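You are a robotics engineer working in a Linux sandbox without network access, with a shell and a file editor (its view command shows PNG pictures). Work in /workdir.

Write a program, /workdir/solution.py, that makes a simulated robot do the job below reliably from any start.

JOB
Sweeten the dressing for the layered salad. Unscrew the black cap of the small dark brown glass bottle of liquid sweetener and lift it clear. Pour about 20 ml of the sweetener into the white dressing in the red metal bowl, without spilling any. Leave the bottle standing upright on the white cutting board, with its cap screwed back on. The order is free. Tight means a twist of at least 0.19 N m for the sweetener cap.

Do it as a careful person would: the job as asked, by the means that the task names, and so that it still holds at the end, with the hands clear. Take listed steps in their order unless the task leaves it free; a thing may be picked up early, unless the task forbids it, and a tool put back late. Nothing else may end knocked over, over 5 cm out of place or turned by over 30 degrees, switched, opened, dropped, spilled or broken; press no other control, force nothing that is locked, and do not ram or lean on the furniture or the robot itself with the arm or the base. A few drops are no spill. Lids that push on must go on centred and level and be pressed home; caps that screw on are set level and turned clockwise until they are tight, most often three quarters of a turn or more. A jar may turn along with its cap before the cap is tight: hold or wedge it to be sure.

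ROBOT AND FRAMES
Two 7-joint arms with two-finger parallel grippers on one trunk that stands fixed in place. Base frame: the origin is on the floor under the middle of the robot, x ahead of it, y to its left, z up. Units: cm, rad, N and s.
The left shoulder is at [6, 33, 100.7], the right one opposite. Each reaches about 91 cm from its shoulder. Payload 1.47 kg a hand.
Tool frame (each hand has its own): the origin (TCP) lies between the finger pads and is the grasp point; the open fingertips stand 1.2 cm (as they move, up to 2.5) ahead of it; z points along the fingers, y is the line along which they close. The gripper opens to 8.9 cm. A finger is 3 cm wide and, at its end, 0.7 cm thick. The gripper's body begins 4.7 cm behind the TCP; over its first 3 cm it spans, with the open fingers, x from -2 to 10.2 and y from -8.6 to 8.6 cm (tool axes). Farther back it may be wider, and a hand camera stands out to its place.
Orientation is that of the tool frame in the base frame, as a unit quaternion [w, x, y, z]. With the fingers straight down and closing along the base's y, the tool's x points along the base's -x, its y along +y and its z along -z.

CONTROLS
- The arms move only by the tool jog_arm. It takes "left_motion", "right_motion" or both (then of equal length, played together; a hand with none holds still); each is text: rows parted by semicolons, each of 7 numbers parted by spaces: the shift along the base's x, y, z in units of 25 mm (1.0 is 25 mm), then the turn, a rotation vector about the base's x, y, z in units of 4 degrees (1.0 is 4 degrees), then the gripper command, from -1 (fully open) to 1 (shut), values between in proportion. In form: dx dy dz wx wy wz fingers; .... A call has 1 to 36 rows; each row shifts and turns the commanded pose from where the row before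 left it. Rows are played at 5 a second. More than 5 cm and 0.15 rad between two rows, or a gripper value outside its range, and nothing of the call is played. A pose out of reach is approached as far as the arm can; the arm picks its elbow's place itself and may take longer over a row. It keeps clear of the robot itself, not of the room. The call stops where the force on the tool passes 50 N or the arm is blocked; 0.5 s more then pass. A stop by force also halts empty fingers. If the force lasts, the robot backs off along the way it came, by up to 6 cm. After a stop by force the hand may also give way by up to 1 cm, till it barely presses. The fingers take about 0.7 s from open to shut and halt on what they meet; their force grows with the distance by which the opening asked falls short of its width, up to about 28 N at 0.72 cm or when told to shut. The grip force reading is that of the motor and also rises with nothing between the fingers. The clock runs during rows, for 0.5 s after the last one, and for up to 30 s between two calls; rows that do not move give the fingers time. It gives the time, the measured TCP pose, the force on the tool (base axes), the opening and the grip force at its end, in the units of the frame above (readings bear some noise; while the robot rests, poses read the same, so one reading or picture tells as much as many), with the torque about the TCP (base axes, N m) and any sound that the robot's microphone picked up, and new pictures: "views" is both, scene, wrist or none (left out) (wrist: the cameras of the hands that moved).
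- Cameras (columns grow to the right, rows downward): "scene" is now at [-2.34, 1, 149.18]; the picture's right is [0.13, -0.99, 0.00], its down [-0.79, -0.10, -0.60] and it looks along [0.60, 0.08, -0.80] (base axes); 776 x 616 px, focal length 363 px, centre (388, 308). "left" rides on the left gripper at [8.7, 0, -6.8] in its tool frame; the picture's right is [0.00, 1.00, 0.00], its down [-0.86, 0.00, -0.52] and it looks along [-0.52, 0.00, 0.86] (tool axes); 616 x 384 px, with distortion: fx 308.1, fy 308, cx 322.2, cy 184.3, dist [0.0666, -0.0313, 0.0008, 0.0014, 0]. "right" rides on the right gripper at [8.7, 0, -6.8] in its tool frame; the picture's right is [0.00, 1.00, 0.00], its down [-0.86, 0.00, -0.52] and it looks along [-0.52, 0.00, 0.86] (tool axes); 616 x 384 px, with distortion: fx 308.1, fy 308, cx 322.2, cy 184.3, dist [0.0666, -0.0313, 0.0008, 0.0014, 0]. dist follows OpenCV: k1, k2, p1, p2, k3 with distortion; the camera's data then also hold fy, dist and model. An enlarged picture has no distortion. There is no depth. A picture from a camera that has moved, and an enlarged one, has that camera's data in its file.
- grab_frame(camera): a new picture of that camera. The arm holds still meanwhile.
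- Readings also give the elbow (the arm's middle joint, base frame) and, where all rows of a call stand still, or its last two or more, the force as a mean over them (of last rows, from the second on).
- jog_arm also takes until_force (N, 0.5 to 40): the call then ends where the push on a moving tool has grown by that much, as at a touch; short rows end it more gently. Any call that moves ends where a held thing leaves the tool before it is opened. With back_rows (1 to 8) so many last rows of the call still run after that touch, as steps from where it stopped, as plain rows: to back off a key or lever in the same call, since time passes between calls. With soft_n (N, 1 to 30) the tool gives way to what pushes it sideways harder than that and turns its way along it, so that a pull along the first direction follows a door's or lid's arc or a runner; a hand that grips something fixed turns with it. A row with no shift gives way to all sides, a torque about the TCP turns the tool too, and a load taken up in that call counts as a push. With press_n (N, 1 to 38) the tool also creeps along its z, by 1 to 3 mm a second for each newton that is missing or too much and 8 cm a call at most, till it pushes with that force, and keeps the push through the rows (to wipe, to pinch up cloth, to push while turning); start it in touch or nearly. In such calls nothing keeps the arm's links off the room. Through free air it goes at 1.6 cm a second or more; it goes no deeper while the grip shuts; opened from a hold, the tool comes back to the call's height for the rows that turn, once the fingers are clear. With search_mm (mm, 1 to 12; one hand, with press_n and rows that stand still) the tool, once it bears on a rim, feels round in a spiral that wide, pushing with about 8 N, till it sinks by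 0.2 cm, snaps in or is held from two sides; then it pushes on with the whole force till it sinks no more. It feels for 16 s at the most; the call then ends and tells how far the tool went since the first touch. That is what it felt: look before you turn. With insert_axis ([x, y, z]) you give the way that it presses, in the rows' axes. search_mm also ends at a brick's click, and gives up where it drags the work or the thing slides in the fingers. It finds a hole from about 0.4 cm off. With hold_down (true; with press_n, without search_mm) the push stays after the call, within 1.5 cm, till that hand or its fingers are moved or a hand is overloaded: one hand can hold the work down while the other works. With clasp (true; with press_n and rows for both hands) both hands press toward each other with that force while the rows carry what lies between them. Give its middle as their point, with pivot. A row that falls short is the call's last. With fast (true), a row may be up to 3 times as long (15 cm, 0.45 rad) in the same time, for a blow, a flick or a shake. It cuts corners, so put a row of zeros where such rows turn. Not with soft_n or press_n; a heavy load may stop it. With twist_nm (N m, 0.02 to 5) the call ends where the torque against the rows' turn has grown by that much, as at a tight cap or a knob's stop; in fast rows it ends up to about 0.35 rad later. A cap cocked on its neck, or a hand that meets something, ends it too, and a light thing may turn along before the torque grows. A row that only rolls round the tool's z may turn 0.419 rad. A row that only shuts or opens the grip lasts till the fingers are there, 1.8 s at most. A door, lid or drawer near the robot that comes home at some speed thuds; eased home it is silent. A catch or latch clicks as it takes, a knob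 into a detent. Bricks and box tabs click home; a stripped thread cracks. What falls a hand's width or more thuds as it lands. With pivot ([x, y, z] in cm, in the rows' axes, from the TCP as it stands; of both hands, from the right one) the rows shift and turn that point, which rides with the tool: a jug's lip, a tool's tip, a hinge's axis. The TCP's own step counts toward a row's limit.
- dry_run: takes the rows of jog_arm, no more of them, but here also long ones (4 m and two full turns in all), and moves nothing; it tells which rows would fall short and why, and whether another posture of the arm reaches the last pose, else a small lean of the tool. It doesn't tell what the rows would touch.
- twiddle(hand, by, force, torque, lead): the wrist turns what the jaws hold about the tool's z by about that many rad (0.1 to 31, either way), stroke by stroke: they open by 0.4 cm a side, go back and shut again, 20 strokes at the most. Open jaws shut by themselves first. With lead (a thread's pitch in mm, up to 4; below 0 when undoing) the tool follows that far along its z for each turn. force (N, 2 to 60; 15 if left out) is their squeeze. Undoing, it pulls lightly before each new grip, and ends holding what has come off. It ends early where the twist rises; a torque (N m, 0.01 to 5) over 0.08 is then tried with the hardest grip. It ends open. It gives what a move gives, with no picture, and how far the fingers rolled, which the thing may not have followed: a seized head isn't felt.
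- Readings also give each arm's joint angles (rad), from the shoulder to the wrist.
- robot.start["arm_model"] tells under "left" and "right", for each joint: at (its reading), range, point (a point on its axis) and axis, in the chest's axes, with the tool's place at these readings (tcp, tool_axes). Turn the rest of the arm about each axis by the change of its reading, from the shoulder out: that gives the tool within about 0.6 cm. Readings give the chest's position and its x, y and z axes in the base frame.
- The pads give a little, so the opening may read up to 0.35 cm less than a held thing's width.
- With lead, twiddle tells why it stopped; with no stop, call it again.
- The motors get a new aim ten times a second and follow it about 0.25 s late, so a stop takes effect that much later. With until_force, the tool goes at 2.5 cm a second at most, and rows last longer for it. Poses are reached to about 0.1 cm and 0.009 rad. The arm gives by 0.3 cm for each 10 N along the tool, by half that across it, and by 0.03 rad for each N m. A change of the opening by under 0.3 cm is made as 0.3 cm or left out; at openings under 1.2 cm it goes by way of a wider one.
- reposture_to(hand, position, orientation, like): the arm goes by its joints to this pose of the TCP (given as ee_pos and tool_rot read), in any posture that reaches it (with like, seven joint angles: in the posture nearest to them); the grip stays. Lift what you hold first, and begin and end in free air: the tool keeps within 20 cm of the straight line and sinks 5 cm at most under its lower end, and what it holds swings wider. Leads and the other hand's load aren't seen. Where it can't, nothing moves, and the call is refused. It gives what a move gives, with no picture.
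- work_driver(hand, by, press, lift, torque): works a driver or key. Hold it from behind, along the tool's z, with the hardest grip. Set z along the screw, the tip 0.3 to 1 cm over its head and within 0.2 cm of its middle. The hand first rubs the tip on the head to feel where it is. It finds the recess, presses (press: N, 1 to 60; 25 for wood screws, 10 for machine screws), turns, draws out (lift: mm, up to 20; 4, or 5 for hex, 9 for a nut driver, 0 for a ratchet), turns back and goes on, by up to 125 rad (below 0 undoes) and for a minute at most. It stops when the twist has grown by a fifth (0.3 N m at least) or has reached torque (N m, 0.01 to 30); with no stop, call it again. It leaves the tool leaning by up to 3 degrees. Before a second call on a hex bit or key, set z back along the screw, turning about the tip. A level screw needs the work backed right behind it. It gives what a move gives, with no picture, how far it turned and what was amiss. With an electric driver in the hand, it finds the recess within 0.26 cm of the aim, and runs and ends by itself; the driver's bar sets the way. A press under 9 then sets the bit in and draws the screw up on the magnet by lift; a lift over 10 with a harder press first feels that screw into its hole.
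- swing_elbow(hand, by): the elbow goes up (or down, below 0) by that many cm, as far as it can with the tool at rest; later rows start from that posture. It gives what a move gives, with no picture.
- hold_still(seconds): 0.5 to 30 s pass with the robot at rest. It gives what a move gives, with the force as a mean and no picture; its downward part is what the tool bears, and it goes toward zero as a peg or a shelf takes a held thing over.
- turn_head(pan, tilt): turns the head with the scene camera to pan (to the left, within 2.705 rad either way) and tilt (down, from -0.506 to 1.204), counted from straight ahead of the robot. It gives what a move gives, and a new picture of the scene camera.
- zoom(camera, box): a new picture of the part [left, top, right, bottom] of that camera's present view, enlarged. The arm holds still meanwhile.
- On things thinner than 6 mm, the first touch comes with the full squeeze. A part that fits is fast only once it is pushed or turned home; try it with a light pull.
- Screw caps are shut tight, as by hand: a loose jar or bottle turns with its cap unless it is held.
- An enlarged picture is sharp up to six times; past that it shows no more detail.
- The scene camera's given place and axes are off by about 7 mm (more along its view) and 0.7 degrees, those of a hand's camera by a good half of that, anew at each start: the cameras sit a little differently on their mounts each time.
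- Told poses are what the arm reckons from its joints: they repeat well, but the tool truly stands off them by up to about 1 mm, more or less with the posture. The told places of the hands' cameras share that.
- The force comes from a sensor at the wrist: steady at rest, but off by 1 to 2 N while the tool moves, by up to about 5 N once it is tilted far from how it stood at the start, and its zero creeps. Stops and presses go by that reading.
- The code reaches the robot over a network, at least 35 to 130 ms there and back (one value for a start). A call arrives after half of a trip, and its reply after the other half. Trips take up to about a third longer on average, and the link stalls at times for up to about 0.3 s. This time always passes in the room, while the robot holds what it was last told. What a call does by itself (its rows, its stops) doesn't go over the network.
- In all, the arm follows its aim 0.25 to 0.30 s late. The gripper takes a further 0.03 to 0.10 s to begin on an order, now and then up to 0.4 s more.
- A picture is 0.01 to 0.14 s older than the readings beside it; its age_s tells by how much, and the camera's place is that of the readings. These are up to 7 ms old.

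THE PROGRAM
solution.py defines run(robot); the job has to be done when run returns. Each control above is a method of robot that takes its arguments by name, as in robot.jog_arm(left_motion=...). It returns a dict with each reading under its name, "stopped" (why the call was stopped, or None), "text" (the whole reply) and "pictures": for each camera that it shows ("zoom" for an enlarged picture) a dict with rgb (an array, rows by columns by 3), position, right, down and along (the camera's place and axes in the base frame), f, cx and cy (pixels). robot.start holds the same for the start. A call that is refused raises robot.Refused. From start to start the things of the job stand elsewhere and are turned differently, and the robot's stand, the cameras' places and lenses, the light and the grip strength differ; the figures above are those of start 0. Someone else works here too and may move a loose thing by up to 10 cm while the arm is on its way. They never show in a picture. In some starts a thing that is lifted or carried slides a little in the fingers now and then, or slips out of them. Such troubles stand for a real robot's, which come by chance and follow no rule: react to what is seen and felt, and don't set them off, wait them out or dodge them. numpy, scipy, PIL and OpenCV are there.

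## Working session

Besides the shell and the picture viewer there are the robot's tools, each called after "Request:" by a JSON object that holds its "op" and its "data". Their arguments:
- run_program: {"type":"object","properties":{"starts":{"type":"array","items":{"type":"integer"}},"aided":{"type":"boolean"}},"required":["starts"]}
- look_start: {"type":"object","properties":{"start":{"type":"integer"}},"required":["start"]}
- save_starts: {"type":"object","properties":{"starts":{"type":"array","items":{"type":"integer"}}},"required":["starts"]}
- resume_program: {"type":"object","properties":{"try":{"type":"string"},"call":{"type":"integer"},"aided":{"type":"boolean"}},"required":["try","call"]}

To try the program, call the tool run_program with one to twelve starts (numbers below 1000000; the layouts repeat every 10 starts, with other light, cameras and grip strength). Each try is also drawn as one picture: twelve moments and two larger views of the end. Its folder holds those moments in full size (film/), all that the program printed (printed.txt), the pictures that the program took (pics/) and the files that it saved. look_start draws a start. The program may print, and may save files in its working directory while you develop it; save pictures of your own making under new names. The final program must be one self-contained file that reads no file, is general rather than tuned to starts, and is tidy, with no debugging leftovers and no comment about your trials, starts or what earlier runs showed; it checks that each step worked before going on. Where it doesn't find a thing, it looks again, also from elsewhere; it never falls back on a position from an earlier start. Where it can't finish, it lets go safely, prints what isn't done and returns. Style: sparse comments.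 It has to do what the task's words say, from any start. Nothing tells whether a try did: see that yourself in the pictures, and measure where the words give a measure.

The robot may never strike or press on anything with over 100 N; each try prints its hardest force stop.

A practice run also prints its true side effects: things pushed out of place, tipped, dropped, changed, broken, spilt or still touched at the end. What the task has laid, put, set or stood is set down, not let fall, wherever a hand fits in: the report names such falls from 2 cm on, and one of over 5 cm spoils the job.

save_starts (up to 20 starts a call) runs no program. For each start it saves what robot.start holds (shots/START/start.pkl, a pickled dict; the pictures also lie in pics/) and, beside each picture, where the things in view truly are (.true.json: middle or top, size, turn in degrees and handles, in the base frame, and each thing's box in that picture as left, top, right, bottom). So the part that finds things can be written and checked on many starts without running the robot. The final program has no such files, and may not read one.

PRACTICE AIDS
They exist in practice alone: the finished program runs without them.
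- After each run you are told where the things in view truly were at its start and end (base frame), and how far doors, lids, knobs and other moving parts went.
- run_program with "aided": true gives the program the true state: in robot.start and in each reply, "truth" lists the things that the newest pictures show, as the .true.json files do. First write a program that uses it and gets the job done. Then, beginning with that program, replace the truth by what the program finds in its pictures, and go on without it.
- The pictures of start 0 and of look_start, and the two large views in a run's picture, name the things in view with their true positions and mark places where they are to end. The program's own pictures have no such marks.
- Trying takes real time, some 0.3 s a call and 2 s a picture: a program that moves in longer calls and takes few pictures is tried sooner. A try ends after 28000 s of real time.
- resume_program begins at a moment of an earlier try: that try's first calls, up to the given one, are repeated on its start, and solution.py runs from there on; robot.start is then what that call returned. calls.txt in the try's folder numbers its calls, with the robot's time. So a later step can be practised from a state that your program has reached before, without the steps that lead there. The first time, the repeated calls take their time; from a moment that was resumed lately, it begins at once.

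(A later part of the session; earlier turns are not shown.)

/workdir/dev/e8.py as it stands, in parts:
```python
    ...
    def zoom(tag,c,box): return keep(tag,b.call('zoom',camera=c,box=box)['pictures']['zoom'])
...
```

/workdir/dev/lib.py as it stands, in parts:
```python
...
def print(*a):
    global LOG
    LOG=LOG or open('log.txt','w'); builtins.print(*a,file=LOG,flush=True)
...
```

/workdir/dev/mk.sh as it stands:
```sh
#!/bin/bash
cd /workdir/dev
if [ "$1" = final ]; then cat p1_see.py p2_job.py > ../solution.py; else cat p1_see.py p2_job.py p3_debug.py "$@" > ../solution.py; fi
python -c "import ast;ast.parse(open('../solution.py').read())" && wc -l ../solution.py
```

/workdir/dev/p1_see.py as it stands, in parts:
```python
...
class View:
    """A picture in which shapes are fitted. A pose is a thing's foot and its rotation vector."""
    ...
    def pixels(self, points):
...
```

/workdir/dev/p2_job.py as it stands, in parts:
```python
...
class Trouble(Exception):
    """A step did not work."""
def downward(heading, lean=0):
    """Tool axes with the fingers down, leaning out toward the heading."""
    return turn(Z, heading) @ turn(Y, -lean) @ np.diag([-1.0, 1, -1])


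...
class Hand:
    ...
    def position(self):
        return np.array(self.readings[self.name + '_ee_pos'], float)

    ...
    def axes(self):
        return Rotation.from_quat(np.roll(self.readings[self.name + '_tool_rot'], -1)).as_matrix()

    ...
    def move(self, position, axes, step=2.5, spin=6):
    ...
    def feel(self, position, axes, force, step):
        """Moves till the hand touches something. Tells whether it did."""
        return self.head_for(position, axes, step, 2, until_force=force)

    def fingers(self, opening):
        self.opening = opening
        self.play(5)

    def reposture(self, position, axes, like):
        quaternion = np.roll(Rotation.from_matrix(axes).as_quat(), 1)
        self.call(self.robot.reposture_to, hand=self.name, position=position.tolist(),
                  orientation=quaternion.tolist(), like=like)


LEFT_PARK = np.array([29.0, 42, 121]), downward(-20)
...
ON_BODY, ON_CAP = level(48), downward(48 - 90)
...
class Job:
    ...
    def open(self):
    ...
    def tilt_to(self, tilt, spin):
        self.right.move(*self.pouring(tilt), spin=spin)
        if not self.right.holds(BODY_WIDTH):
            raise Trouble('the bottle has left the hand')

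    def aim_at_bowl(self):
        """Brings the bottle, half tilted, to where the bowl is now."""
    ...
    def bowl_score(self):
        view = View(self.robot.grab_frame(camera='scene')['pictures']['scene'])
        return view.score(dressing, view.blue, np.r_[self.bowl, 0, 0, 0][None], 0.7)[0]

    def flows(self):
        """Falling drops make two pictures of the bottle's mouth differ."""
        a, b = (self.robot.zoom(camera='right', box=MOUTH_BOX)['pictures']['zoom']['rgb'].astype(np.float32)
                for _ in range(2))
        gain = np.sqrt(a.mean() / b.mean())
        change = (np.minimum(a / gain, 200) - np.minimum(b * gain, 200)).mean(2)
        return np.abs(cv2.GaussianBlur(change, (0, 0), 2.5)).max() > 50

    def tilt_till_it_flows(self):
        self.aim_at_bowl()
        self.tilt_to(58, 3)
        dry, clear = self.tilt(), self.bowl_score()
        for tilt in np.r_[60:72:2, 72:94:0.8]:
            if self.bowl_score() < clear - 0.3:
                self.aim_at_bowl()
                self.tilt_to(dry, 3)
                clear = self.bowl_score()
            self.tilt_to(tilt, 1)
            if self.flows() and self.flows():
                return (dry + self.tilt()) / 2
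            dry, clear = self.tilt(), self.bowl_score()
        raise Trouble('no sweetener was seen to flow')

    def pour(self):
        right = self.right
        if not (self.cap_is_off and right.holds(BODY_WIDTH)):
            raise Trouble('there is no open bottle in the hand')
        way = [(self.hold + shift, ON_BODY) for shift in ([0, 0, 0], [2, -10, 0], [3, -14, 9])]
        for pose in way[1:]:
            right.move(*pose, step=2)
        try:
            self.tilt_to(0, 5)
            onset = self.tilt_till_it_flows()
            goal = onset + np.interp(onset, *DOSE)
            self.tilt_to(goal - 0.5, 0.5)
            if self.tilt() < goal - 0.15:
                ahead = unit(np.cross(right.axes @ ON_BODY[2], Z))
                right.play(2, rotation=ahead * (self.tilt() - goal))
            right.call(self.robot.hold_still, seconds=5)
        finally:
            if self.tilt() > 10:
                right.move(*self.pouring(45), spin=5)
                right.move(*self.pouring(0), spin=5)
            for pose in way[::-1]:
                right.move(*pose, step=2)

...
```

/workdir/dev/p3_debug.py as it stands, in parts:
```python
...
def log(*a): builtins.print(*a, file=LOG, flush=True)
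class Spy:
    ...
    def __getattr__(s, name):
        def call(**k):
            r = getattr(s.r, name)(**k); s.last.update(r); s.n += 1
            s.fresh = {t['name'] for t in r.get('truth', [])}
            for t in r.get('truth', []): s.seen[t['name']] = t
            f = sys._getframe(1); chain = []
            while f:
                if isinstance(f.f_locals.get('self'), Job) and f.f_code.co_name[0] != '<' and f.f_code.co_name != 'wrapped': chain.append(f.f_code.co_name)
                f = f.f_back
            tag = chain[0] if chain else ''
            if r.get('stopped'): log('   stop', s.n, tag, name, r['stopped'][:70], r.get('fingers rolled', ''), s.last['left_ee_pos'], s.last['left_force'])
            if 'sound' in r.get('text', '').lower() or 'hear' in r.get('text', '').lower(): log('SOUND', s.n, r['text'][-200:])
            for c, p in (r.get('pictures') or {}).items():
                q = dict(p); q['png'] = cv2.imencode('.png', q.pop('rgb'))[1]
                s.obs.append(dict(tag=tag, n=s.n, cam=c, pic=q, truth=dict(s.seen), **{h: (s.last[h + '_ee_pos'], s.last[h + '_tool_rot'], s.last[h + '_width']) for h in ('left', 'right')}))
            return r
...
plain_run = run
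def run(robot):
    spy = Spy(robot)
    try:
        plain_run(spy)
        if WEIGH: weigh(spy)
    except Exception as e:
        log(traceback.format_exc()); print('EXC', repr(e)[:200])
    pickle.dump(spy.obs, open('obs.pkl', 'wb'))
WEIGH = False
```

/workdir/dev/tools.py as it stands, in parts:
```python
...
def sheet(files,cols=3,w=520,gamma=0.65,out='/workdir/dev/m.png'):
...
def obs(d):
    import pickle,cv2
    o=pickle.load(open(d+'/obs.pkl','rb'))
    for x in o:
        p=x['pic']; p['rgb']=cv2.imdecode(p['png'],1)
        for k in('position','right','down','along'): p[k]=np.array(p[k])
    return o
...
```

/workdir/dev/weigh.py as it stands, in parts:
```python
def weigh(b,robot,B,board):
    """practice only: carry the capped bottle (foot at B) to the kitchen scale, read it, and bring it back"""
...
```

```bash
cd /workdir/dev; cat > p4_weigh.py <<'E'

def to_scale(spy, back):
    right = Hand(spy, spy.last, 'right')
    spy.turn_head(pan=0, tilt=0.8)
    B = np.array(spy.seen['sweetener bottle']['centre']); S = np.array(spy.seen['cutting board']['centre']) + [25, -85, 0]
    def pose(P, z):
        R = downward(np.degrees(np.arctan2(P[1] + 33, P[0] - 6)), 35)
        return np.array([P[0], P[1], z]) - 1.3 * R[:, 2], R
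    right.opening = 5
    if not back: right.reposture(np.array([36., -14, 122]), downward(30, 20), [0.7, -0.3, 0, 1.4, 0, 2, -2.4])
    right.move(*pose(B, 114)); right.move(*pose(B, B[2] + 5), step=1.5); right.fingers(0)
    for P in (B, [52, -32], S): right.move(*pose(P, 114), step=2)
    right.move(*pose(S, 105.5)); right.feel(*pose(S, 101.4), 4, .4); z = right.position[2] + 1.3 * right.axes[2, 2]
    right.fingers(4.5); right.fingers(4.5)
    v = View(spy.turn_head(pan=-0.6, tilt=0.7)['pictures']['scene']); u = v.pixels(np.array([S[0] - 7, S[1], 93.4]))
    pic = spy.zoom(camera='scene', box=[int(u[0] - 34), int(u[1] - 26), int(u[0] + 34), int(u[1] + 26)])['pictures']['zoom']
    cv2.imwrite('scale_%s.png' % ('a' if back else 'b'), pic['rgb'][..., ::-1])
    if back:
        right.fingers(0)
        for P in (S, [52, -32], B): right.move(*pose(P, 114), step=2)
        right.move(*pose(B, 103.5)); right.feel(*pose(B, 100), 4, .3); right.fingers(5); right.move(*pose(B, 114))
    else: right.move(*pose(S, 114))
def run(robot):
    spy = Spy(robot)
    try:
        Hand(spy, spy.last, 'left').move(*LEFT_PARK, step=4.5)
        to_scale(spy, True)
        spy.start = dict(spy.last)
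        plain_run(spy)
        to_scale(spy, False)
    except Exception as e:
        log(traceback.format_exc()); print('EXC', repr(e)[:200])
    pickle.dump(spy.obs, open('obs.pkl', 'wb'))
E
python - <<'E'
s=open('p2_job.py').read()
old=s[s.index("    def tilt_till_it_flows(self):"):s.index("    def pour(self):")]
new='''    def tilt_till_it_flows(self):
        self.aim_at_bowl()
        self.tilt_to(58, 3)
        dry, clear = self.tilt(), self.bowl_score()
        for tilt in np.r_[60:72:2, 72:94:0.8]:
            self.tilt_to(tilt, 1)
            before, clear = clear, self.bowl_score()
            if clear < before - 0.3:
                self.aim_at_bowl()
                self.tilt_to(dry, 3)
                self.tilt_to(tilt, 1)
                clear = self.bowl_score()
            if self.flows() and self.flows():
                return (dry + self.tilt()) / 2
            dry = self.tilt()
        raise Trouble('no sweetener was seen to flow')

'''
s=s.replace(old,new)
open('p2_job.py','w').write(s)
s=open('p3_debug.py').read()
s=s.replace("        if WEIGH: weigh(spy)\n","").replace("WEIGH = False\n","")
s=s.replace("""            if r.get('stopped'): log(""","""            if name == 'hold_still': log('   held at tilt %.2f' % np.degrees(np.arccos(Hand(s, s.last, 'right').axes[2] @ ON_BODY[2])))
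            if r.get('stopped'): log(""")
open('p3_debug.py','w').write(s)
E
./mk.sh p4_weigh.py
```

```text
740 ../solution.py
```

Request:
{"op": "run_program", "data": {"starts": [22,23,24,25,26,27], "aided": true}}

```text
start 22: the program ran to its end; ended at 367 s after 232 calls; force stops 0; side effects: sweetener/cap is still touched; picture: runs/019_start22/film.png
truly, at the start (base frame, cm): sweetener bottle middle [53.0, -2.0, 96.5], turned 0.0 degrees; steel bowl middle [50.8, -17.3, 95.8], turned 180.0 degrees; cutting board middle [46.1, 23.4, 91.9], turned 12.0 degrees; sweetener cap middle [53.0, -2.0, 99.1], turned 0.0 degrees
truly, at the end (base frame, cm): sweetener bottle middle [45.8, 21.7, 108.0], turned -4.0 degrees; steel bowl middle [50.8, -17.3, 95.8], turned 180.0 degrees; cutting board middle [46.1, 23.4, 91.9], turned 12.0 degrees; sweetener cap middle [45.8, 21.7, 110.7], turned 99.0 degrees; lettuce scrap middle [43.5, 37.0, 92.5], turned 25.0 degrees; lettuce scrap middle [50.2, 37.0, 92.5], turned 110.0 degrees; lettuce scrap middle [57.0, 32.0, 91.5], turned 100.0 degrees; lettuce scrap middle [50.0, 46.5, 91.5], turned 20.0 degrees; jar lid middle [69.5, 6.0, 92.2], turned 0.0 degrees; lettuce scrap middle [44.9, 54.6, 91.5], turned 50.0 degrees; onion bowl middle [56.9, 52.7, 94.7], turned 0.0 degrees; celery bowl middle [69.7, 44.7, 94.7], turned 0.0 degrees; spoon middle [68.5, -2.5, 92.3], turned 4.0 degrees; mayonnaise jar middle [84.9, 18.2, 99.8], turned -41.0 degrees; salt spout middle [81.2, 46.6, 105.8], turned to 0.0 degrees (shut 0.0, open 55.0); cutlery drawer middle [53.0, 42.5, 75.4], slid to 0.0 (shut 0.0, open 38.0)
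truly, parts that move: measure drawer slides from 0 (shut) to 380 (open) mm: 0 at the start, 0 to 0 on the way, 0 at the end; kitchen scale tare button slides from 0 (shut) to 2 (open) mm: -0 at the start, -0 to -0 on the way, -0 at the end; towel drawer slides from 0 (shut) to 380 (open) mm: 0 at the start, 0 to 0 on the way, 0 at the end; timer dial turns from 0 (shut) to 355 (open) degrees: 0 at the start, 0 to 0 on the way, 0 at the end; cutlery drawer slides from 0 (shut) to 380 (open) mm: 0 at the start, 0 to 0 on the way, 0 at the end; salt spout turns from 0 (shut) to 55 (open) degrees: 0 at the start, 0 to 0 on the way, 0 at the end
EXC Trouble('the right hand does not reach [ 45.  21. 115.]')

start 23: the program ran to its end; ended at 367 s after 212 calls; force stops 0; side effects: none; picture: runs/019_start23/film.png
truly, at the start (base frame, cm): sweetener bottle middle [48.0, 3.0, 96.5], turned 0.0 degrees; steel bowl middle [54.1, -12.2, 95.8], turned 91.0 degrees; cutting board middle [41.1, 28.4, 91.9], turned 12.0 degrees; sweetener cap middle [48.0, 3.0, 99.1], turned 0.0 degrees; lettuce scrap middle [38.5, 42.0, 92.5], turned 25.0 degrees; lettuce scrap middle [45.2, 42.0, 92.5], turned 110.0 degrees; lettuce scrap middle [52.7, 35.3, 91.5], turned 30.0 degrees; lettuce scrap middle [52.0, 37.0, 91.5], turned 100.0 degrees
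truly, at the end (base frame, cm): sweetener bottle middle [66.1, -56.6, 98.3], turned -84.0 degrees; steel bowl middle [54.1, -12.2, 95.8], turned 91.0 degrees; cutting board middle [41.1, 28.4, 91.9], turned 12.0 degrees; sweetener cap middle [66.1, -56.6, 100.9], turned 8.0 degrees; kitchen scale middle [67.0, -56.0, 92.3], turned -90.0 degrees; kitchen scale tare button middle [58.4, -61.5, 93.3], slid to -0.0 (shut 0.0, open 0.2); measuring jug middle [88.0, -60.0, 98.6], turned 100.0 degrees; serving spoon middle [70.0, -74.0, 92.5], turned 4.0 degrees; cheese bowl middle [74.5, -36.5, 94.4], turned 0.0 degrees; pea bowl middle [59.5, -34.0, 94.4], turned 0.0 degrees; whisk middle [71.0, -82.0, 94.1], turned -5.0 degrees; ramekin middle [89.0, -39.0, 93.7], turned 0.0 degrees; cherry tomato middle [80.0, -25.0, 92.8], turned 50.0 degrees; sponge middle [61.0, -93.0, 93.0]; towel drawer middle [48.0, -52.5, 75.4], slid to 0.0 (shut 0.0, open 38.0); cherry tomato middle [78.0, -20.0, 92.8], turned 0.0 degrees
truly, parts that move: measure drawer slides from 0 (shut) to 380 (open) mm: 0 at the start, 0 to 0 on the way, 0 at the end; kitchen scale tare button slides from 0 (shut) to 2 (open) mm: -0 at the start, -0 to -0 on the way, -0 at the end; towel drawer slides from 0 (shut) to 380 (open) mm: 0 at the start, 0 to 0 on the way, 0 at the end; timer dial turns from 0 (shut) to 355 (open) degrees: 0 at the start, 0 to 0 on the way, 0 at the end; cutlery drawer slides from 0 (shut) to 380 (open) mm: 0 at the start, 0 to 0 on the way, 0 at the end; salt spout turns from 0 (shut) to 55 (open) degrees: 0 at the start, 0 to 0 on the way, 0 at the end

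start 24: the program ran to its end; ended at 399 s after 232 calls; force stops 0; side effects: none; picture: runs/019_start24/film.png
truly, at the start (base frame, cm): sweetener bottle middle [58.0, 3.0, 96.5], turned 0.0 degrees; steel bowl middle [68.2, -11.9, 95.8], turned 90.0 degrees; cutting board middle [51.1, 28.4, 91.9], turned 12.0 degrees; sweetener cap middle [58.0, 3.0, 99.1], turned 0.0 degrees
truly, at the end (base frame, cm): sweetener bottle middle [76.1, -56.7, 98.3], turned -76.0 degrees; steel bowl middle [68.2, -11.9, 95.8], turned 90.0 degrees; cutting board middle [51.1, 28.4, 91.9], turned 12.0 degrees; sweetener cap middle [76.1, -56.7, 100.9], turned 23.0 degrees; kitchen scale middle [77.0, -56.0, 92.3], turned -90.0 degrees; kitchen scale tare button middle [68.4, -61.5, 93.3], slid to -0.0 (shut 0.0, open 0.2); measuring jug middle [98.0, -60.0, 98.6], turned 100.0 degrees; serving spoon middle [80.0, -74.0, 92.5], turned 4.0 degrees; cheese bowl middle [84.5, -36.5, 94.4], turned 0.0 degrees; pea bowl middle [69.5, -34.0, 94.4], turned 0.0 degrees; whisk middle [81.0, -82.0, 94.1], turned -5.0 degrees; ramekin middle [99.0, -39.0, 93.7], turned 0.0 degrees; cherry tomato middle [90.0, -25.0, 92.8], turned 50.0 degrees; sponge middle [71.0, -93.0, 93.0]; towel drawer middle [58.0, -52.5, 75.4], slid to 0.0 (shut 0.0, open 38.0); lettuce scrap middle [62.0, 37.0, 91.5], turned 100.0 degrees
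truly, parts that move: measure drawer slides from 0 (shut) to 380 (open) mm: 0 at the start, 0 to 0 on the way, 0 at the end; kitchen scale tare button slides from 0 (shut) to 2 (open) mm: -0 at the start, -0 to -0 on the way, -0 at the end; towel drawer slides from 0 (shut) to 380 (open) mm: 0 at the start, 0 to 0 on the way, 0 at the end; timer dial turns from 0 (shut) to 355 (open) degrees: 0 at the start, 0 to 0 on the way, 0 at the end; cutlery drawer slides from 0 (shut) to 380 (open) mm: 0 at the start, 0 to 0 on the way, 0 at the end; salt spout turns from 0 (shut) to 55 (open) degrees: 0 at the start, 0 to 0 on the way, 0 at the end

start 25: the program ran to its end; ended at 381 s after 224 calls; force stops 0; side effects: none; picture: runs/019_start25/film.png
truly, at the start (base frame, cm): sweetener bottle middle [58.0, -2.0, 96.5], turned 0.0 degrees; steel bowl middle [68.7, -19.5, 95.8], turned -167.0 degrees; cutting board middle [51.1, 23.4, 91.9], turned 12.0 degrees; sweetener cap middle [58.0, -2.0, 99.1], turned 0.0 degrees; lettuce scrap middle [48.5, 37.0, 92.5], turned 25.0 degrees; lettuce scrap middle [55.2, 37.0, 92.5], turned 110.0 degrees
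truly, at the end (base frame, cm): sweetener bottle middle [76.2, -61.6, 98.3], turned -76.0 degrees; steel bowl middle [68.7, -19.5, 95.8], turned -167.0 degrees; cutting board middle [51.1, 23.4, 91.9], turned 12.0 degrees; sweetener cap middle [76.2, -61.6, 100.9], turned 15.0 degrees; kitchen scale middle [77.0, -61.0, 92.3], turned -90.0 degrees; kitchen scale tare button middle [68.4, -66.5, 93.3], slid to -0.0 (shut 0.0, open 0.2); measuring jug middle [98.0, -65.0, 98.6], turned 100.0 degrees; serving spoon middle [80.0, -79.0, 92.5], turned 4.0 degrees; cheese bowl middle [84.5, -41.5, 94.4], turned 0.0 degrees; pea bowl middle [69.5, -39.0, 94.4], turned 0.0 degrees; whisk middle [81.0, -87.0, 94.1], turned -5.0 degrees; lettuce scrap middle [48.5, 37.0, 92.5], turned 25.0 degrees; ramekin middle [99.0, -44.0, 93.7], turned 0.0 degrees; lettuce scrap middle [55.2, 37.0, 92.5], turned 110.0 degrees; cherry tomato middle [90.0, -30.0, 92.8], turned 50.0 degrees; sponge middle [71.0, -98.0, 93.0]
truly, parts that move: measure drawer slides from 0 (shut) to 380 (open) mm: 0 at the start, 0 to 0 on the way, 0 at the end; kitchen scale tare button slides from 0 (shut) to 2 (open) mm: -0 at the start, -0 to -0 on the way, -0 at the end; towel drawer slides from 0 (shut) to 380 (open) mm: 0 at the start, 0 to 0 on the way, 0 at the end; timer dial turns from 0 (shut) to 355 (open) degrees: 0 at the start, 0 to 0 on the way, 0 at the end; cutlery drawer slides from 0 (shut) to 380 (open) mm: 0 at the start, 0 to 0 on the way, 0 at the end; salt spout turns from 0 (shut) to 55 (open) degrees: 0 at the start, 0 to 0 on the way, 0 at the end; grinder head turns from 0 (shut) to 360 (open) degrees: -0 at the start, -0 to -0 on the way, -0 at the end

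start 26: the program ran to its end; ended at 362 s after 226 calls; force stops 0; side effects: none; picture: runs/019_start26/film.png
truly, at the start (base frame, cm): sweetener bottle middle [53.0, -2.0, 96.5], turned 0.0 degrees; steel bowl middle [61.0, -17.4, 95.8], turned -2.0 degrees; cutting board middle [46.1, 23.4, 91.9], turned 12.0 degrees; sweetener cap middle [53.0, -2.0, 99.1], turned 0.0 degrees
truly, at the end (base frame, cm): sweetener bottle middle [45.6, 23.3, 97.5], turned -3.0 degrees; steel bowl middle [61.0, -17.4, 95.8], turned -2.0 degrees; cutting board middle [46.1, 23.4, 91.9], turned 12.0 degrees; sweetener cap middle [45.6, 23.3, 100.1], turned 88.0 degrees; lettuce scrap middle [43.5, 37.0, 92.5], turned 25.0 degrees; lettuce scrap middle [50.2, 37.0, 92.5], turned 110.0 degrees; lettuce scrap middle [57.7, 30.3, 91.5], turned 30.0 degrees; lettuce scrap middle [57.0, 32.0, 91.5], turned 100.0 degrees; lettuce scrap middle [50.0, 46.5, 91.5], turned 20.0 degrees; lettuce scrap middle [44.9, 54.6, 91.5], turned 50.0 degrees; jar lid middle [69.5, 6.0, 92.2], turned 0.0 degrees; onion bowl middle [56.9, 52.7, 94.7], turned 0.0 degrees; celery bowl middle [69.7, 44.7, 94.7], turned 0.0 degrees; spoon middle [68.5, -2.5, 92.3], turned 4.0 degrees; mayonnaise jar middle [84.9, 18.2, 99.8], turned -41.0 degrees
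truly, parts that move: measure drawer slides from 0 (shut) to 380 (open) mm: 0 at the start, 0 to 0 on the way, 0 at the end; kitchen scale tare button slides from 0 (shut) to 2 (open) mm: -0 at the start, -0 to -0 on the way, -0 at the end; towel drawer slides from 0 (shut) to 380 (open) mm: 0 at the start, 0 to 0 on the way, 0 at the end; timer dial turns from 0 (shut) to 355 (open) degrees: 0 at the start, 0 to 0 on the way, 0 at the end; cutlery drawer slides from 0 (shut) to 380 (open) mm: 0 at the start, 0 to 0 on the way, 0 at the end; salt spout turns from 0 (shut) to 55 (open) degrees: 0 at the start, 0 to 0 on the way, 0 at the end
EXC Trouble('the right hand does not reach [ 45.  23. 115.]')

start 27: the program ran to its end; ended at 398 s after 240 calls; force stops 0; side effects: none; picture: runs/019_start27/film.png
truly, at the start (base frame, cm): sweetener bottle middle [48.0, -2.0, 96.5], turned 0.0 degrees; steel bowl middle [50.7, -17.3, 95.8], turned 89.0 degrees; cutting board middle [41.1, 23.4, 91.9], turned 12.0 degrees; sweetener cap middle [48.0, -2.0, 99.1], turned 0.0 degrees; lettuce scrap middle [38.5, 37.0, 92.5], turned 25.0 degrees; lettuce scrap middle [52.7, 30.3, 91.5], turned 30.0 degrees; lettuce scrap middle [45.2, 37.0, 92.5], turned 110.0 degrees; lettuce scrap middle [52.0, 32.0, 91.5], turned 100.0 degrees; jar lid middle [64.5, 6.0, 92.2], turned 0.0 degrees; pea bowl middle [59.5, -39.0, 94.4], turned 0.0 degrees; spoon middle [63.5, -2.5, 92.3], turned 4.0 degrees
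truly, at the end (base frame, cm): sweetener bottle middle [66.0, -61.7, 98.3], turned -87.0 degrees; steel bowl middle [50.7, -17.3, 95.8], turned 89.0 degrees; cutting board middle [41.1, 23.4, 91.9], turned 12.0 degrees; sweetener cap middle [66.0, -61.7, 100.9], turned 14.0 degrees; kitchen scale middle [67.0, -61.0, 92.3], turned -90.0 degrees; kitchen scale tare button middle [58.4, -66.5, 93.3], slid to -0.0 (shut 0.0, open 0.2); measuring jug middle [88.0, -65.0, 98.6], turned 100.0 degrees; serving spoon middle [70.0, -79.0, 92.5], turned 4.0 degrees; cheese bowl middle [74.5, -41.5, 94.4], turned 0.0 degrees; pea bowl middle [59.5, -39.0, 94.4], turned 0.0 degrees; whisk middle [71.0, -87.0, 94.1], turned -5.0 degrees; ramekin middle [89.0, -44.0, 93.7], turned 0.0 degrees; cherry tomato middle [80.0, -30.0, 92.8], turned 50.0 degrees; sponge middle [61.0, -98.0, 93.0]; towel drawer middle [48.0, -57.5, 75.4], slid to 0.0 (shut 0.0, open 38.0); cherry tomato middle [78.0, -25.0, 92.8], turned 0.0 degrees
truly, parts that move: measure drawer slides from 0 (shut) to 380 (open) mm: 0 at the start, 0 to 0 on the way, 0 at the end; kitchen scale tare button slides from 0 (shut) to 2 (open) mm: -0 at the start, -0 to -0 on the way, -0 at the end; towel drawer slides from 0 (shut) to 380 (open) mm: 0 at the start, 0 to 0 on the way, 0 at the end; timer dial turns from 0 (shut) to 355 (open) degrees: 0 at the start, 0 to 0 on the way, 0 at the end; cutlery drawer slides from 0 (shut) to 380 (open) mm: 0 at the start, 0 to 0 on the way, 0 at the end; salt spout turns from 0 (shut) to 55 (open) degrees: 0 at the start, 0 to 0 on the way, 0 at the end
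```

```bash
cd /workdir; for i in 22 23 24 25 26 27; do echo == $i; grep "tilt_till\|held at\|tighten \|seat_cap \|undo_slide\|held_bottle\|take_collar  " runs/019_start$i/log.txt | grep -v "^seat_cap\|^tighten" | cut -c1-175; grep "flows " runs/019_start$i/log.txt | grep -v tilt_till| tail -4 | cut -c20- | tr '\n' ';'; echo; done; cd dev; python tools.py 4 300 $(ls ../runs/019_start2?/scale_?.png)
```

```text
== 22
take_collar        n=52 t=105 -> 115.6 | l [ 41.88   8.12 115.64] w2.76 [42.0, 8.1, 111.6] y0 t0 | r [ 41.73   7.76 107.23] w4.80 [42.0, 8.1, 109.0] y0 t0
held_bottle        n=57 t=136 -> [ 41.84   7.98 103.93  -0.03   0.05   0.  ] | l [ 41.92   8.09 125.63] w2.72 [42.0, 8.1, 121.9] y8 t1 | r [ 41.74   7.77 107.24] w4.76 [42.0, 
tilt_till_it_flows n=168 t=181 -> 85.84 | l [ 41.88   8.12 125.64] w2.72 [41.9, 8.2, 121.9] y8 t1 | r [ 55.48 -25.12 109.63] w4.72 [55.0, -24.5, 109.7] y34 t86
   held at tilt 93.05
held_bottle        n=177 t=202 -> [ 41.63   7.69 102.48  -0.02   0.02   0.  ] | l [ 41.87   8.11 125.64] w2.72 [41.9, 8.2, 121.9] y8 t1 | r [ 41.66   7.81 107.49] w4.72 [41.5,
undo_slide         n=179 t=206 -> None | l [ 41.88   8.12 125.64] w2.72 [41.9, 8.2, 121.9] y8 t1 | r [ 41.99   8.18 108.89] w4.72 [41.9, 8.1, 109.3] y-4 t1
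   stop 182 seat_cap jog_arm stopped in row 6 (left hand): the force on the tool changed by as much  [41.86, 8.05, 115.78] [0.1, 0.0, 1.0]
take_collar        n=190 t=230 -> 115.84 | l [ 41.85   8.07 115.87] w2.72 [41.9, 8.0, 111.9] y8 t1 | r [ 42.01   8.13 108.6 ] w4.72 [41.9, 8.0, 109.0] y-4 t1
   stop 191 tighten twiddle the twist at the wrist rose to the torque asked for 4.416 [41.91, 7.93, 115.59] [-0.3, 0.0, 0.0]
   stop 196 tighten twiddle the twist at the wrist rose to the torque asked for 0.017 [41.87, 8.03, 115.66] [-0.3, 0.1, 0.2]
take_collar        n=208 t=316 -> 115.43 | l [ 41.89   8.11 115.43] w2.76 [41.9, 8.0, 111.5] y99 t1 | r [ 42.05   8.11 108.5 ] w4.72 [41.9, 8.0, 108.9] y-4 t1
n=160 t=179 -> True tilt 85.31;n=162 t=179 -> False tilt 85.31;n=166 t=181 -> True tilt 86.37;n=168 t=181 -> True tilt 86.37;
== 23
take_collar        n=52 t=102 -> 115.16 | l [ 41.99   7.97 115.15] w2.75 [42.1, 7.9, 111.3] y0 t0 | r [ 41.84   7.66 107.3 ] w4.81 [42.1, 7.9, 108.7] y0 t0
held_bottle        n=57 t=133 -> [ 42.1    7.56 104.1   -0.03   0.01   0.  ] | l [ 42.06   7.93 125.2 ] w2.75 [42.1, 7.9, 121.3] y2 t0 | r [ 41.84   7.65 107.31] w4.81 [42.1, 
tilt_till_it_flows n=142 t=168 -> 81.21 | l [ 42.07   7.95 125.19] w2.75 [42.1, 7.9, 121.3] y2 t0 | r [ 58.98 -20.5  109.57] w4.75 [58.6, -19.1, 109.8] y19 t82
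   held at tilt 87.98
held_bottle        n=151 t=189 -> [ 42.13   7.59 104.1   -0.03   0.01   0.  ] | l [ 42.06   7.96 125.2 ] w2.72 [42.1, 8.0, 121.3] y2 t0 | r [ 41.87   7.68 107.49] w4.75 [42.0,
undo_slide         n=153 t=191 -> None | l [ 42.06   7.96 125.2 ] w2.72 [42.1, 7.9, 121.3] y2 t0 | r [ 41.79   7.75 107.51] w4.75 [42.0, 8.0, 108.9] y0 t0
   stop 156 seat_cap jog_arm stopped in row 5 (left hand): the force on the tool changed by as much  [42.02, 7.91, 115.6] [-0.7, 0.3, 1.2]
take_collar        n=164 t=215 -> 115.44 | l [ 41.99   7.98 115.45] w2.75 [42.1, 7.9, 111.6] y2 t1 | r [ 41.83   7.67 107.18] w4.75 [42.1, 7.9, 108.6] y-1 t1
   stop 165 tighten twiddle the twist at the wrist rose to the torque asked for 4.398 [42.05, 7.92, 115.21] [-0.2, 0.0, 0.2]
   stop 170 tighten twiddle the twist at the wrist rose to the torque asked for 0.017 [42.11, 7.96, 115.21] [-0.3, -0.1, 0.3]
take_collar        n=182 t=301 -> 114.98 | l [ 42.08   7.99 114.93] w2.72 [42.1, 7.9, 111.1] y89 t1 | r [ 41.81   7.62 107.08] w4.72 [42.1, 7.9, 108.5] y-3 t1
n=132 t=166 -> False tilt 80.14;n=136 t=167 -> False tilt 80.82;n=140 t=168 -> True tilt 81.61;n=142 t=168 -> True tilt 81.61;
== 24
take_collar        n=52 t=109 -> 115.38 | l [ 42.23   7.89 115.4 ] w2.75 [42.4, 7.8, 111.5] y0 t1 | r [ 42.     7.52 107.36] w4.80 [42.4, 7.9, 108.8] y0 t1
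held_bottle        n=57 t=140 -> [ 42.32   8.08 103.94  -0.02   0.05   0.  ] | l [ 42.23   7.77 125.39] w2.73 [42.4, 7.6, 121.4] y6 t0 | r [ 42.02   7.56 107.36] w4.73 [42.4, 
tilt_till_it_flows n=162 t=186 -> 85.37 | l [ 42.23   7.77 125.38] w2.73 [42.4, 7.6, 121.4] y6 t0 | r [ 71.49 -19.15 109.5 ] w4.73 [71.5, -17.7, 109.6] y14 t85
   held at tilt 92.05
held_bottle        n=171 t=209 -> [ 42.07   7.79 103.82  -0.04   0.06   0.  ] | l [ 42.21   7.78 125.37] w2.73 [42.4, 7.6, 121.4] y6 t0 | r [ 42.05   7.63 107.47] w4.73 [42.1,
undo_slide         n=173 t=212 -> None | l [ 42.21   7.78 125.37] w2.73 [42.4, 7.6, 121.4] y6 t0 | r [ 42.27   7.82 107.67] w4.73 [42.4, 7.9, 108.9] y-3 t1
   stop 175 seat_cap jog_arm stopped in row 36 (left hand): the force on the tool changed by as muc  [42.15, 7.79, 116.64] [-0.1, -0.4, 1.4]
   stop 176 seat_cap jog_arm stopped in row 3 (left hand): it sank and bears again, or is held from  [42.18, 7.96, 115.5] [-0.7, 0.5, 1.6]
take_collar        n=184 t=242 -> 115.24 | l [ 42.2    7.81 115.25] w2.73 [42.3, 7.7, 111.4] y6 t1 | r [ 42.23   7.69 107.18] w4.73 [42.3, 7.8, 108.4] y-3 t1
   stop 185 tighten twiddle the twist at the wrist rose to the torque asked for 4.398 [42.42, 7.81, 114.93] [-0.3, -0.1, -0.1]
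   stop 190 tighten twiddle the twist at the wrist rose to the torque asked for 0.017 [42.25, 7.85, 114.88] [-0.1, 0.2, 0.1]
take_collar        n=202 t=330 -> 114.8 | l [ 42.17   7.87 114.81] w2.75 [42.3, 7.8, 110.9] y95 t0 | r [ 42.25   7.7  106.99] w4.73 [42.3, 7.8, 108.3] y-4 t0
n=152 t=183 -> False tilt 83.85;n=156 t=184 -> False tilt 85.01;n=160 t=186 -> True tilt 85.74;n=162 t=186 -> True tilt 85.74;
== 25
take_collar        n=52 t=106 -> 115.35 | l [ 42.18   7.84 115.33] w2.76 [42.2, 7.8, 111.5] y0 t0 | r [ 42.04   7.61 107.3 ] w4.75 [42.2, 7.8, 108.8] y0 t0
held_bottle        n=57 t=138 -> [ 42.13   7.53 104.08  -0.05   0.02   0.  ] | l [ 42.22   7.77 125.27] w2.76 [42.3, 7.6, 121.4] y1 t0 | r [ 42.05   7.6  107.3 ] w4.75 [42.2, 
tilt_till_it_flows n=154 t=178 -> 83.6 | l [ 42.21   7.71 125.33] w2.76 [42.3, 7.6, 121.4] y1 t0 | r [ 71.59 -28.28 109.58] w4.75 [71.5, -26.7, 109.7] y5 t84
   held at tilt 90.22
held_bottle        n=163 t=201 -> [ 42.22   7.73 104.06  -0.03   0.02   0.  ] | l [ 42.2    7.71 125.33] w2.76 [42.3, 7.6, 121.4] y1 t0 | r [ 42.03   7.64 107.36] w4.75 [42.2,
undo_slide         n=165 t=203 -> None | l [ 42.21   7.71 125.33] w2.76 [42.3, 7.6, 121.4] y1 t0 | r [ 42.     7.54 107.51] w4.75 [42.2, 7.7, 109.1] y0 t1
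   stop 168 seat_cap jog_arm stopped in row 4 (left hand): the force on the tool changed by as much  [42.14, 7.84, 115.8] [-0.7, -0.5, 1.4]
take_collar        n=176 t=227 -> 115.6 | l [ 42.18   7.8  115.64] w2.76 [42.2, 7.7, 111.7] y1 t1 | r [ 42.01   7.5  107.24] w4.75 [42.2, 7.7, 108.8] y-1 t1
   stop 177 tighten twiddle the twist at the wrist rose to the torque asked for 4.416 [42.23, 7.75, 115.45] [-0.3, -0.1, 0.5]
   stop 182 tighten twiddle the twist at the wrist rose to the torque asked for 0.017 [42.27, 7.79, 115.46] [-0.5, 0.3, 0.0]
take_collar        n=194 t=312 -> 115.15 | l [ 42.21   7.81 115.15] w2.71 [42.3, 7.7, 111.3] y88 t1 | r [ 42.     7.47 107.14] w4.72 [42.2, 7.7, 108.7] y-3 t1
n=144 t=176 -> False tilt 82.38;n=148 t=177 -> False tilt 83.34;n=152 t=178 -> True tilt 83.86;n=154 t=178 -> True tilt 83.86;
== 26
take_collar        n=52 t=105 -> 115.51 | l [ 41.91   8.15 115.55] w2.77 [41.9, 8.1, 111.5] y1 t1 | r [ 41.65   7.79 107.24] w4.79 [41.9, 8.1, 108.9] y1 t1
held_bottle        n=57 t=136 -> [ 40.99   7.63 103.65  -0.04   0.02   0.  ] | l [ 41.9    8.1  125.57] w2.74 [42.0, 8.0, 121.5] y3 t1 | r [ 41.66   7.79 107.24] w4.79 [41.9, 
tilt_till_it_flows n=166 t=180 -> 86.06 | l [ 41.91   8.11 125.57] w2.74 [41.9, 8.0, 121.5] y3 t1 | r [ 63.18 -26.   109.63] w4.79 [63.1, -24.2, 109.7] y11 t86
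   held at tilt 92.97
held_bottle        n=175 t=202 -> [ 41.02   7.64 103.66  -0.04   0.02   0.  ] | l [ 41.9    8.1  125.57] w2.74 [41.9, 8.0, 121.5] y3 t1 | r [ 41.66   7.84 107.46] w4.79 [41.8,
undo_slide         n=177 t=205 -> None | l [ 41.91   8.11 125.56] w2.74 [41.9, 8.0, 121.5] y3 t1 | r [ 41.63   7.91 107.43] w4.79 [41.8, 8.2, 109.1] y0 t0
   stop 180 seat_cap jog_arm stopped in row 3 (left hand): the force on the tool changed by as much  [41.86, 8.07, 116.96] [0.4, 0.0, 1.5]
   stop 181 seat_cap jog_arm stopped in row 3 (left hand): it sank and bears again, or is held from  [41.81, 8.32, 115.81] [0.2, -0.4, 1.1]
take_collar        n=189 t=235 -> 115.42 | l [ 41.88   8.13 115.38] w2.74 [41.8, 8.1, 111.5] y3 t0 | r [ 41.51   7.82 106.92] w4.75 [41.8, 8.2, 108.6] y0 t0
   stop 190 tighten twiddle the twist at the wrist rose to the torque asked for 4.503 [41.82, 8.27, 115.06] [-0.1, -0.3, -0.1]
   stop 195 tighten twiddle the twist at the wrist rose to the torque asked for 0.017 [41.87, 8.26, 115.13] [-0.4, 0.1, -0.5]
take_collar        n=207 t=321 -> 114.99 | l [ 41.9    8.13 115.03] w2.74 [41.8, 8.1, 111.0] y88 t0 | r [ 41.53   7.79 106.78] w4.72 [41.7, 8.1, 108.4] y-4 t0
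n=156 t=177 -> False tilt 84.57;n=160 t=179 -> False tilt 85.50;n=164 t=180 -> True tilt 86.62;n=166 t=180 -> True tilt 86.62;
== 27
take_collar        n=52 t=106 -> 115.31 | l [ 42.5    7.57 115.31] w2.75 [42.5, 7.5, 111.4] y0 t2 | r [ 42.28   7.29 107.29] w4.79 [42.4, 7.5, 108.8] y0 t2
held_bottle        n=57 t=138 -> [ 42.22   7.02 103.94  -0.03   0.03   0.  ] | l [ 42.52   7.57 125.29] w2.72 [42.5, 7.6, 121.6] y8 t0 | r [ 42.28   7.28 107.3 ] w4.76 [42.4, 
tilt_till_it_flows n=170 t=190 -> 86.72 | l [ 42.48   7.54 125.28] w2.72 [42.5, 7.5, 121.6] y8 t0 | r [ 55.68 -23.96 109.57] w4.76 [54.9, -22.7, 109.7] y35 t87
   held at tilt 93.80
held_bottle        n=179 t=212 -> [ 42.03   6.78 103.26  -0.03   0.02   0.  ] | l [ 42.48   7.54 125.29] w2.72 [42.5, 7.5, 121.6] y8 t0 | r [ 42.33   7.41 107.4 ] w4.73 [42.3,
undo_slide         n=181 t=215 -> None | l [ 42.48   7.54 125.28] w2.72 [42.5, 7.5, 121.6] y8 t0 | r [ 42.35   7.49 108.13] w4.73 [42.4, 7.5, 108.9] y-3 t0
   stop 183 seat_cap jog_arm stopped in row 36 (left hand): the force on the tool changed by as muc  [42.52, 7.6, 116.39] [-0.1, -0.4, -0.3]
   stop 184 seat_cap jog_arm stopped in row 3 (left hand): it sank and bears again, or is held from  [42.4, 7.62, 115.24] [0.9, -1.1, 1.4]
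take_collar        n=192 t=245 -> 115.24 | l [ 42.43   7.62 115.29] w2.72 [42.4, 7.6, 111.4] y8 t1 | r [ 42.42   7.44 107.61] w4.73 [42.4, 7.5, 108.4] y-3 t1
   stop 193 tighten twiddle the twist at the wrist rose to the torque asked for 4.433 [42.42, 7.46, 115.02] [0.2, -0.3, -0.6]
   stop 198 tighten twiddle the twist at the wrist rose to the torque asked for 0.035 [42.38, 7.49, 115.06] [0.4, -0.3, -0.5]
take_collar        n=210 t=331 -> 114.84 | l [ 42.48   7.53 114.96] w2.75 [42.4, 7.5, 110.9] y98 t1 | r [ 42.39   7.48 107.49] w4.73 [42.4, 7.5, 108.3] y-3 t1
n=160 t=187 -> False tilt 85.86;n=164 t=188 -> False tilt 86.23;n=168 t=190 -> True tilt 87.21;n=170 t=190 -> True tilt 87.21;
```

View /workdir/dev/m.png

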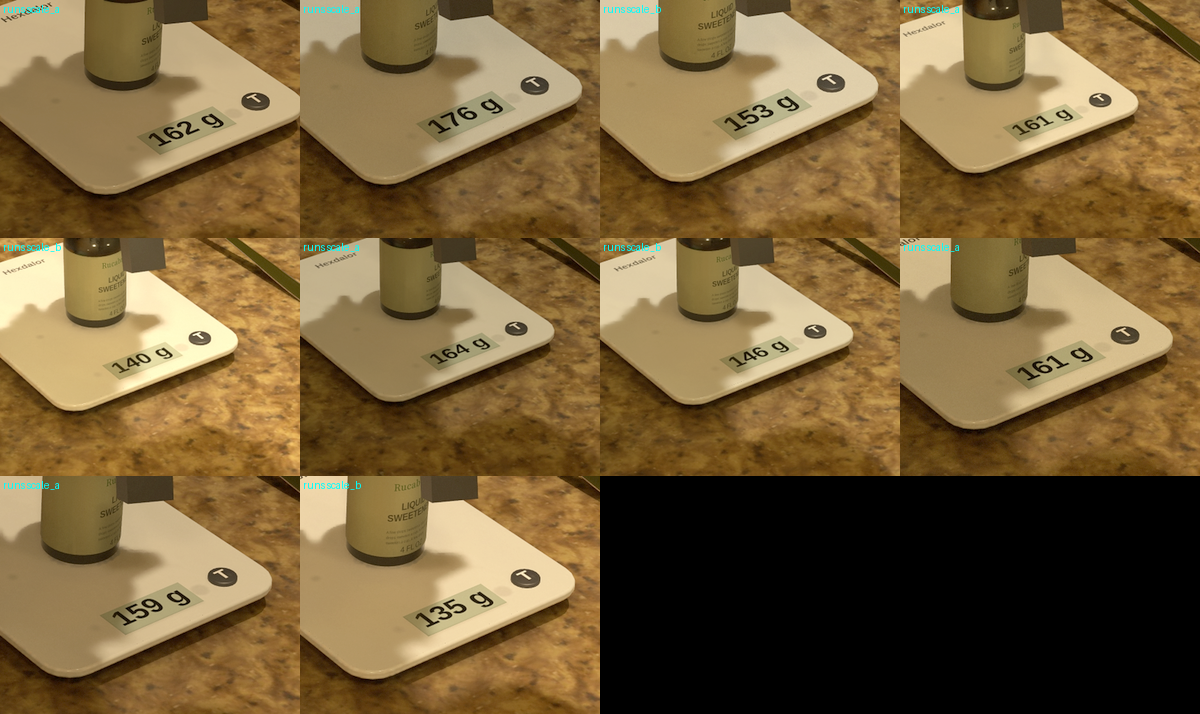

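```bash
cd /workdir/dev; cat > v2.py <<'E'
from tools import *; import cv2
ims=[]
for s in(22,23,24,25,26,27):
    o=[x for x in obs('../runs/019_start%d'%s) if x['tag']=='flows']
    ims+=[x['pic']['rgb'] for x in o[-6:]]
sheet(ims,6,270,gamma=.7)
E
python v2.py; grep "flows " ../runs/019_start25/log.txt | tail -12; grep -n "jog_arm" ../runs/019_start25/calls.txt | sed -n 70,80p
```

```text
flows              n=116 t=167 -> False tilt 76.60
flows              n=120 t=169 -> False tilt 77.80
flows              n=124 t=170 -> False tilt 78.34
flows              n=128 t=171 -> False tilt 79.25
flows              n=132 t=172 -> False tilt 79.65
flows              n=136 t=173 -> False tilt 80.82
flows              n=140 t=174 -> False tilt 81.78
flows              n=144 t=176 -> False tilt 82.38
flows              n=148 t=177 -> False tilt 83.34
flows              n=152 t=178 -> True tilt 83.86
flows              n=154 t=178 -> True tilt 83.86
tilt_till_it_flows n=154 t=178 -> 83.6 | l [ 42.21   7.71 125.33] w2.76 [42.3, 7.6, 121.4] y1 t0 | r [ 71.59 -28.28 109.58] w4.75 [71.5, -26.7, 109.7] y5 t84
145:145 176.8 s jog_arm
149:149 177.9 s jog_arm
155:155 181.4 s jog_arm
156:156 182.4 s jog_arm
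158:158 190.6 s jog_arm
159:159 193.1 s jog_arm
160:160 197.3 s jog_arm
161:161 198.9 s jog_arm
162:162 200.7 s jog_arm
164:164 202.4 s jog_arm
165:165 203.2 s jog_arm
```

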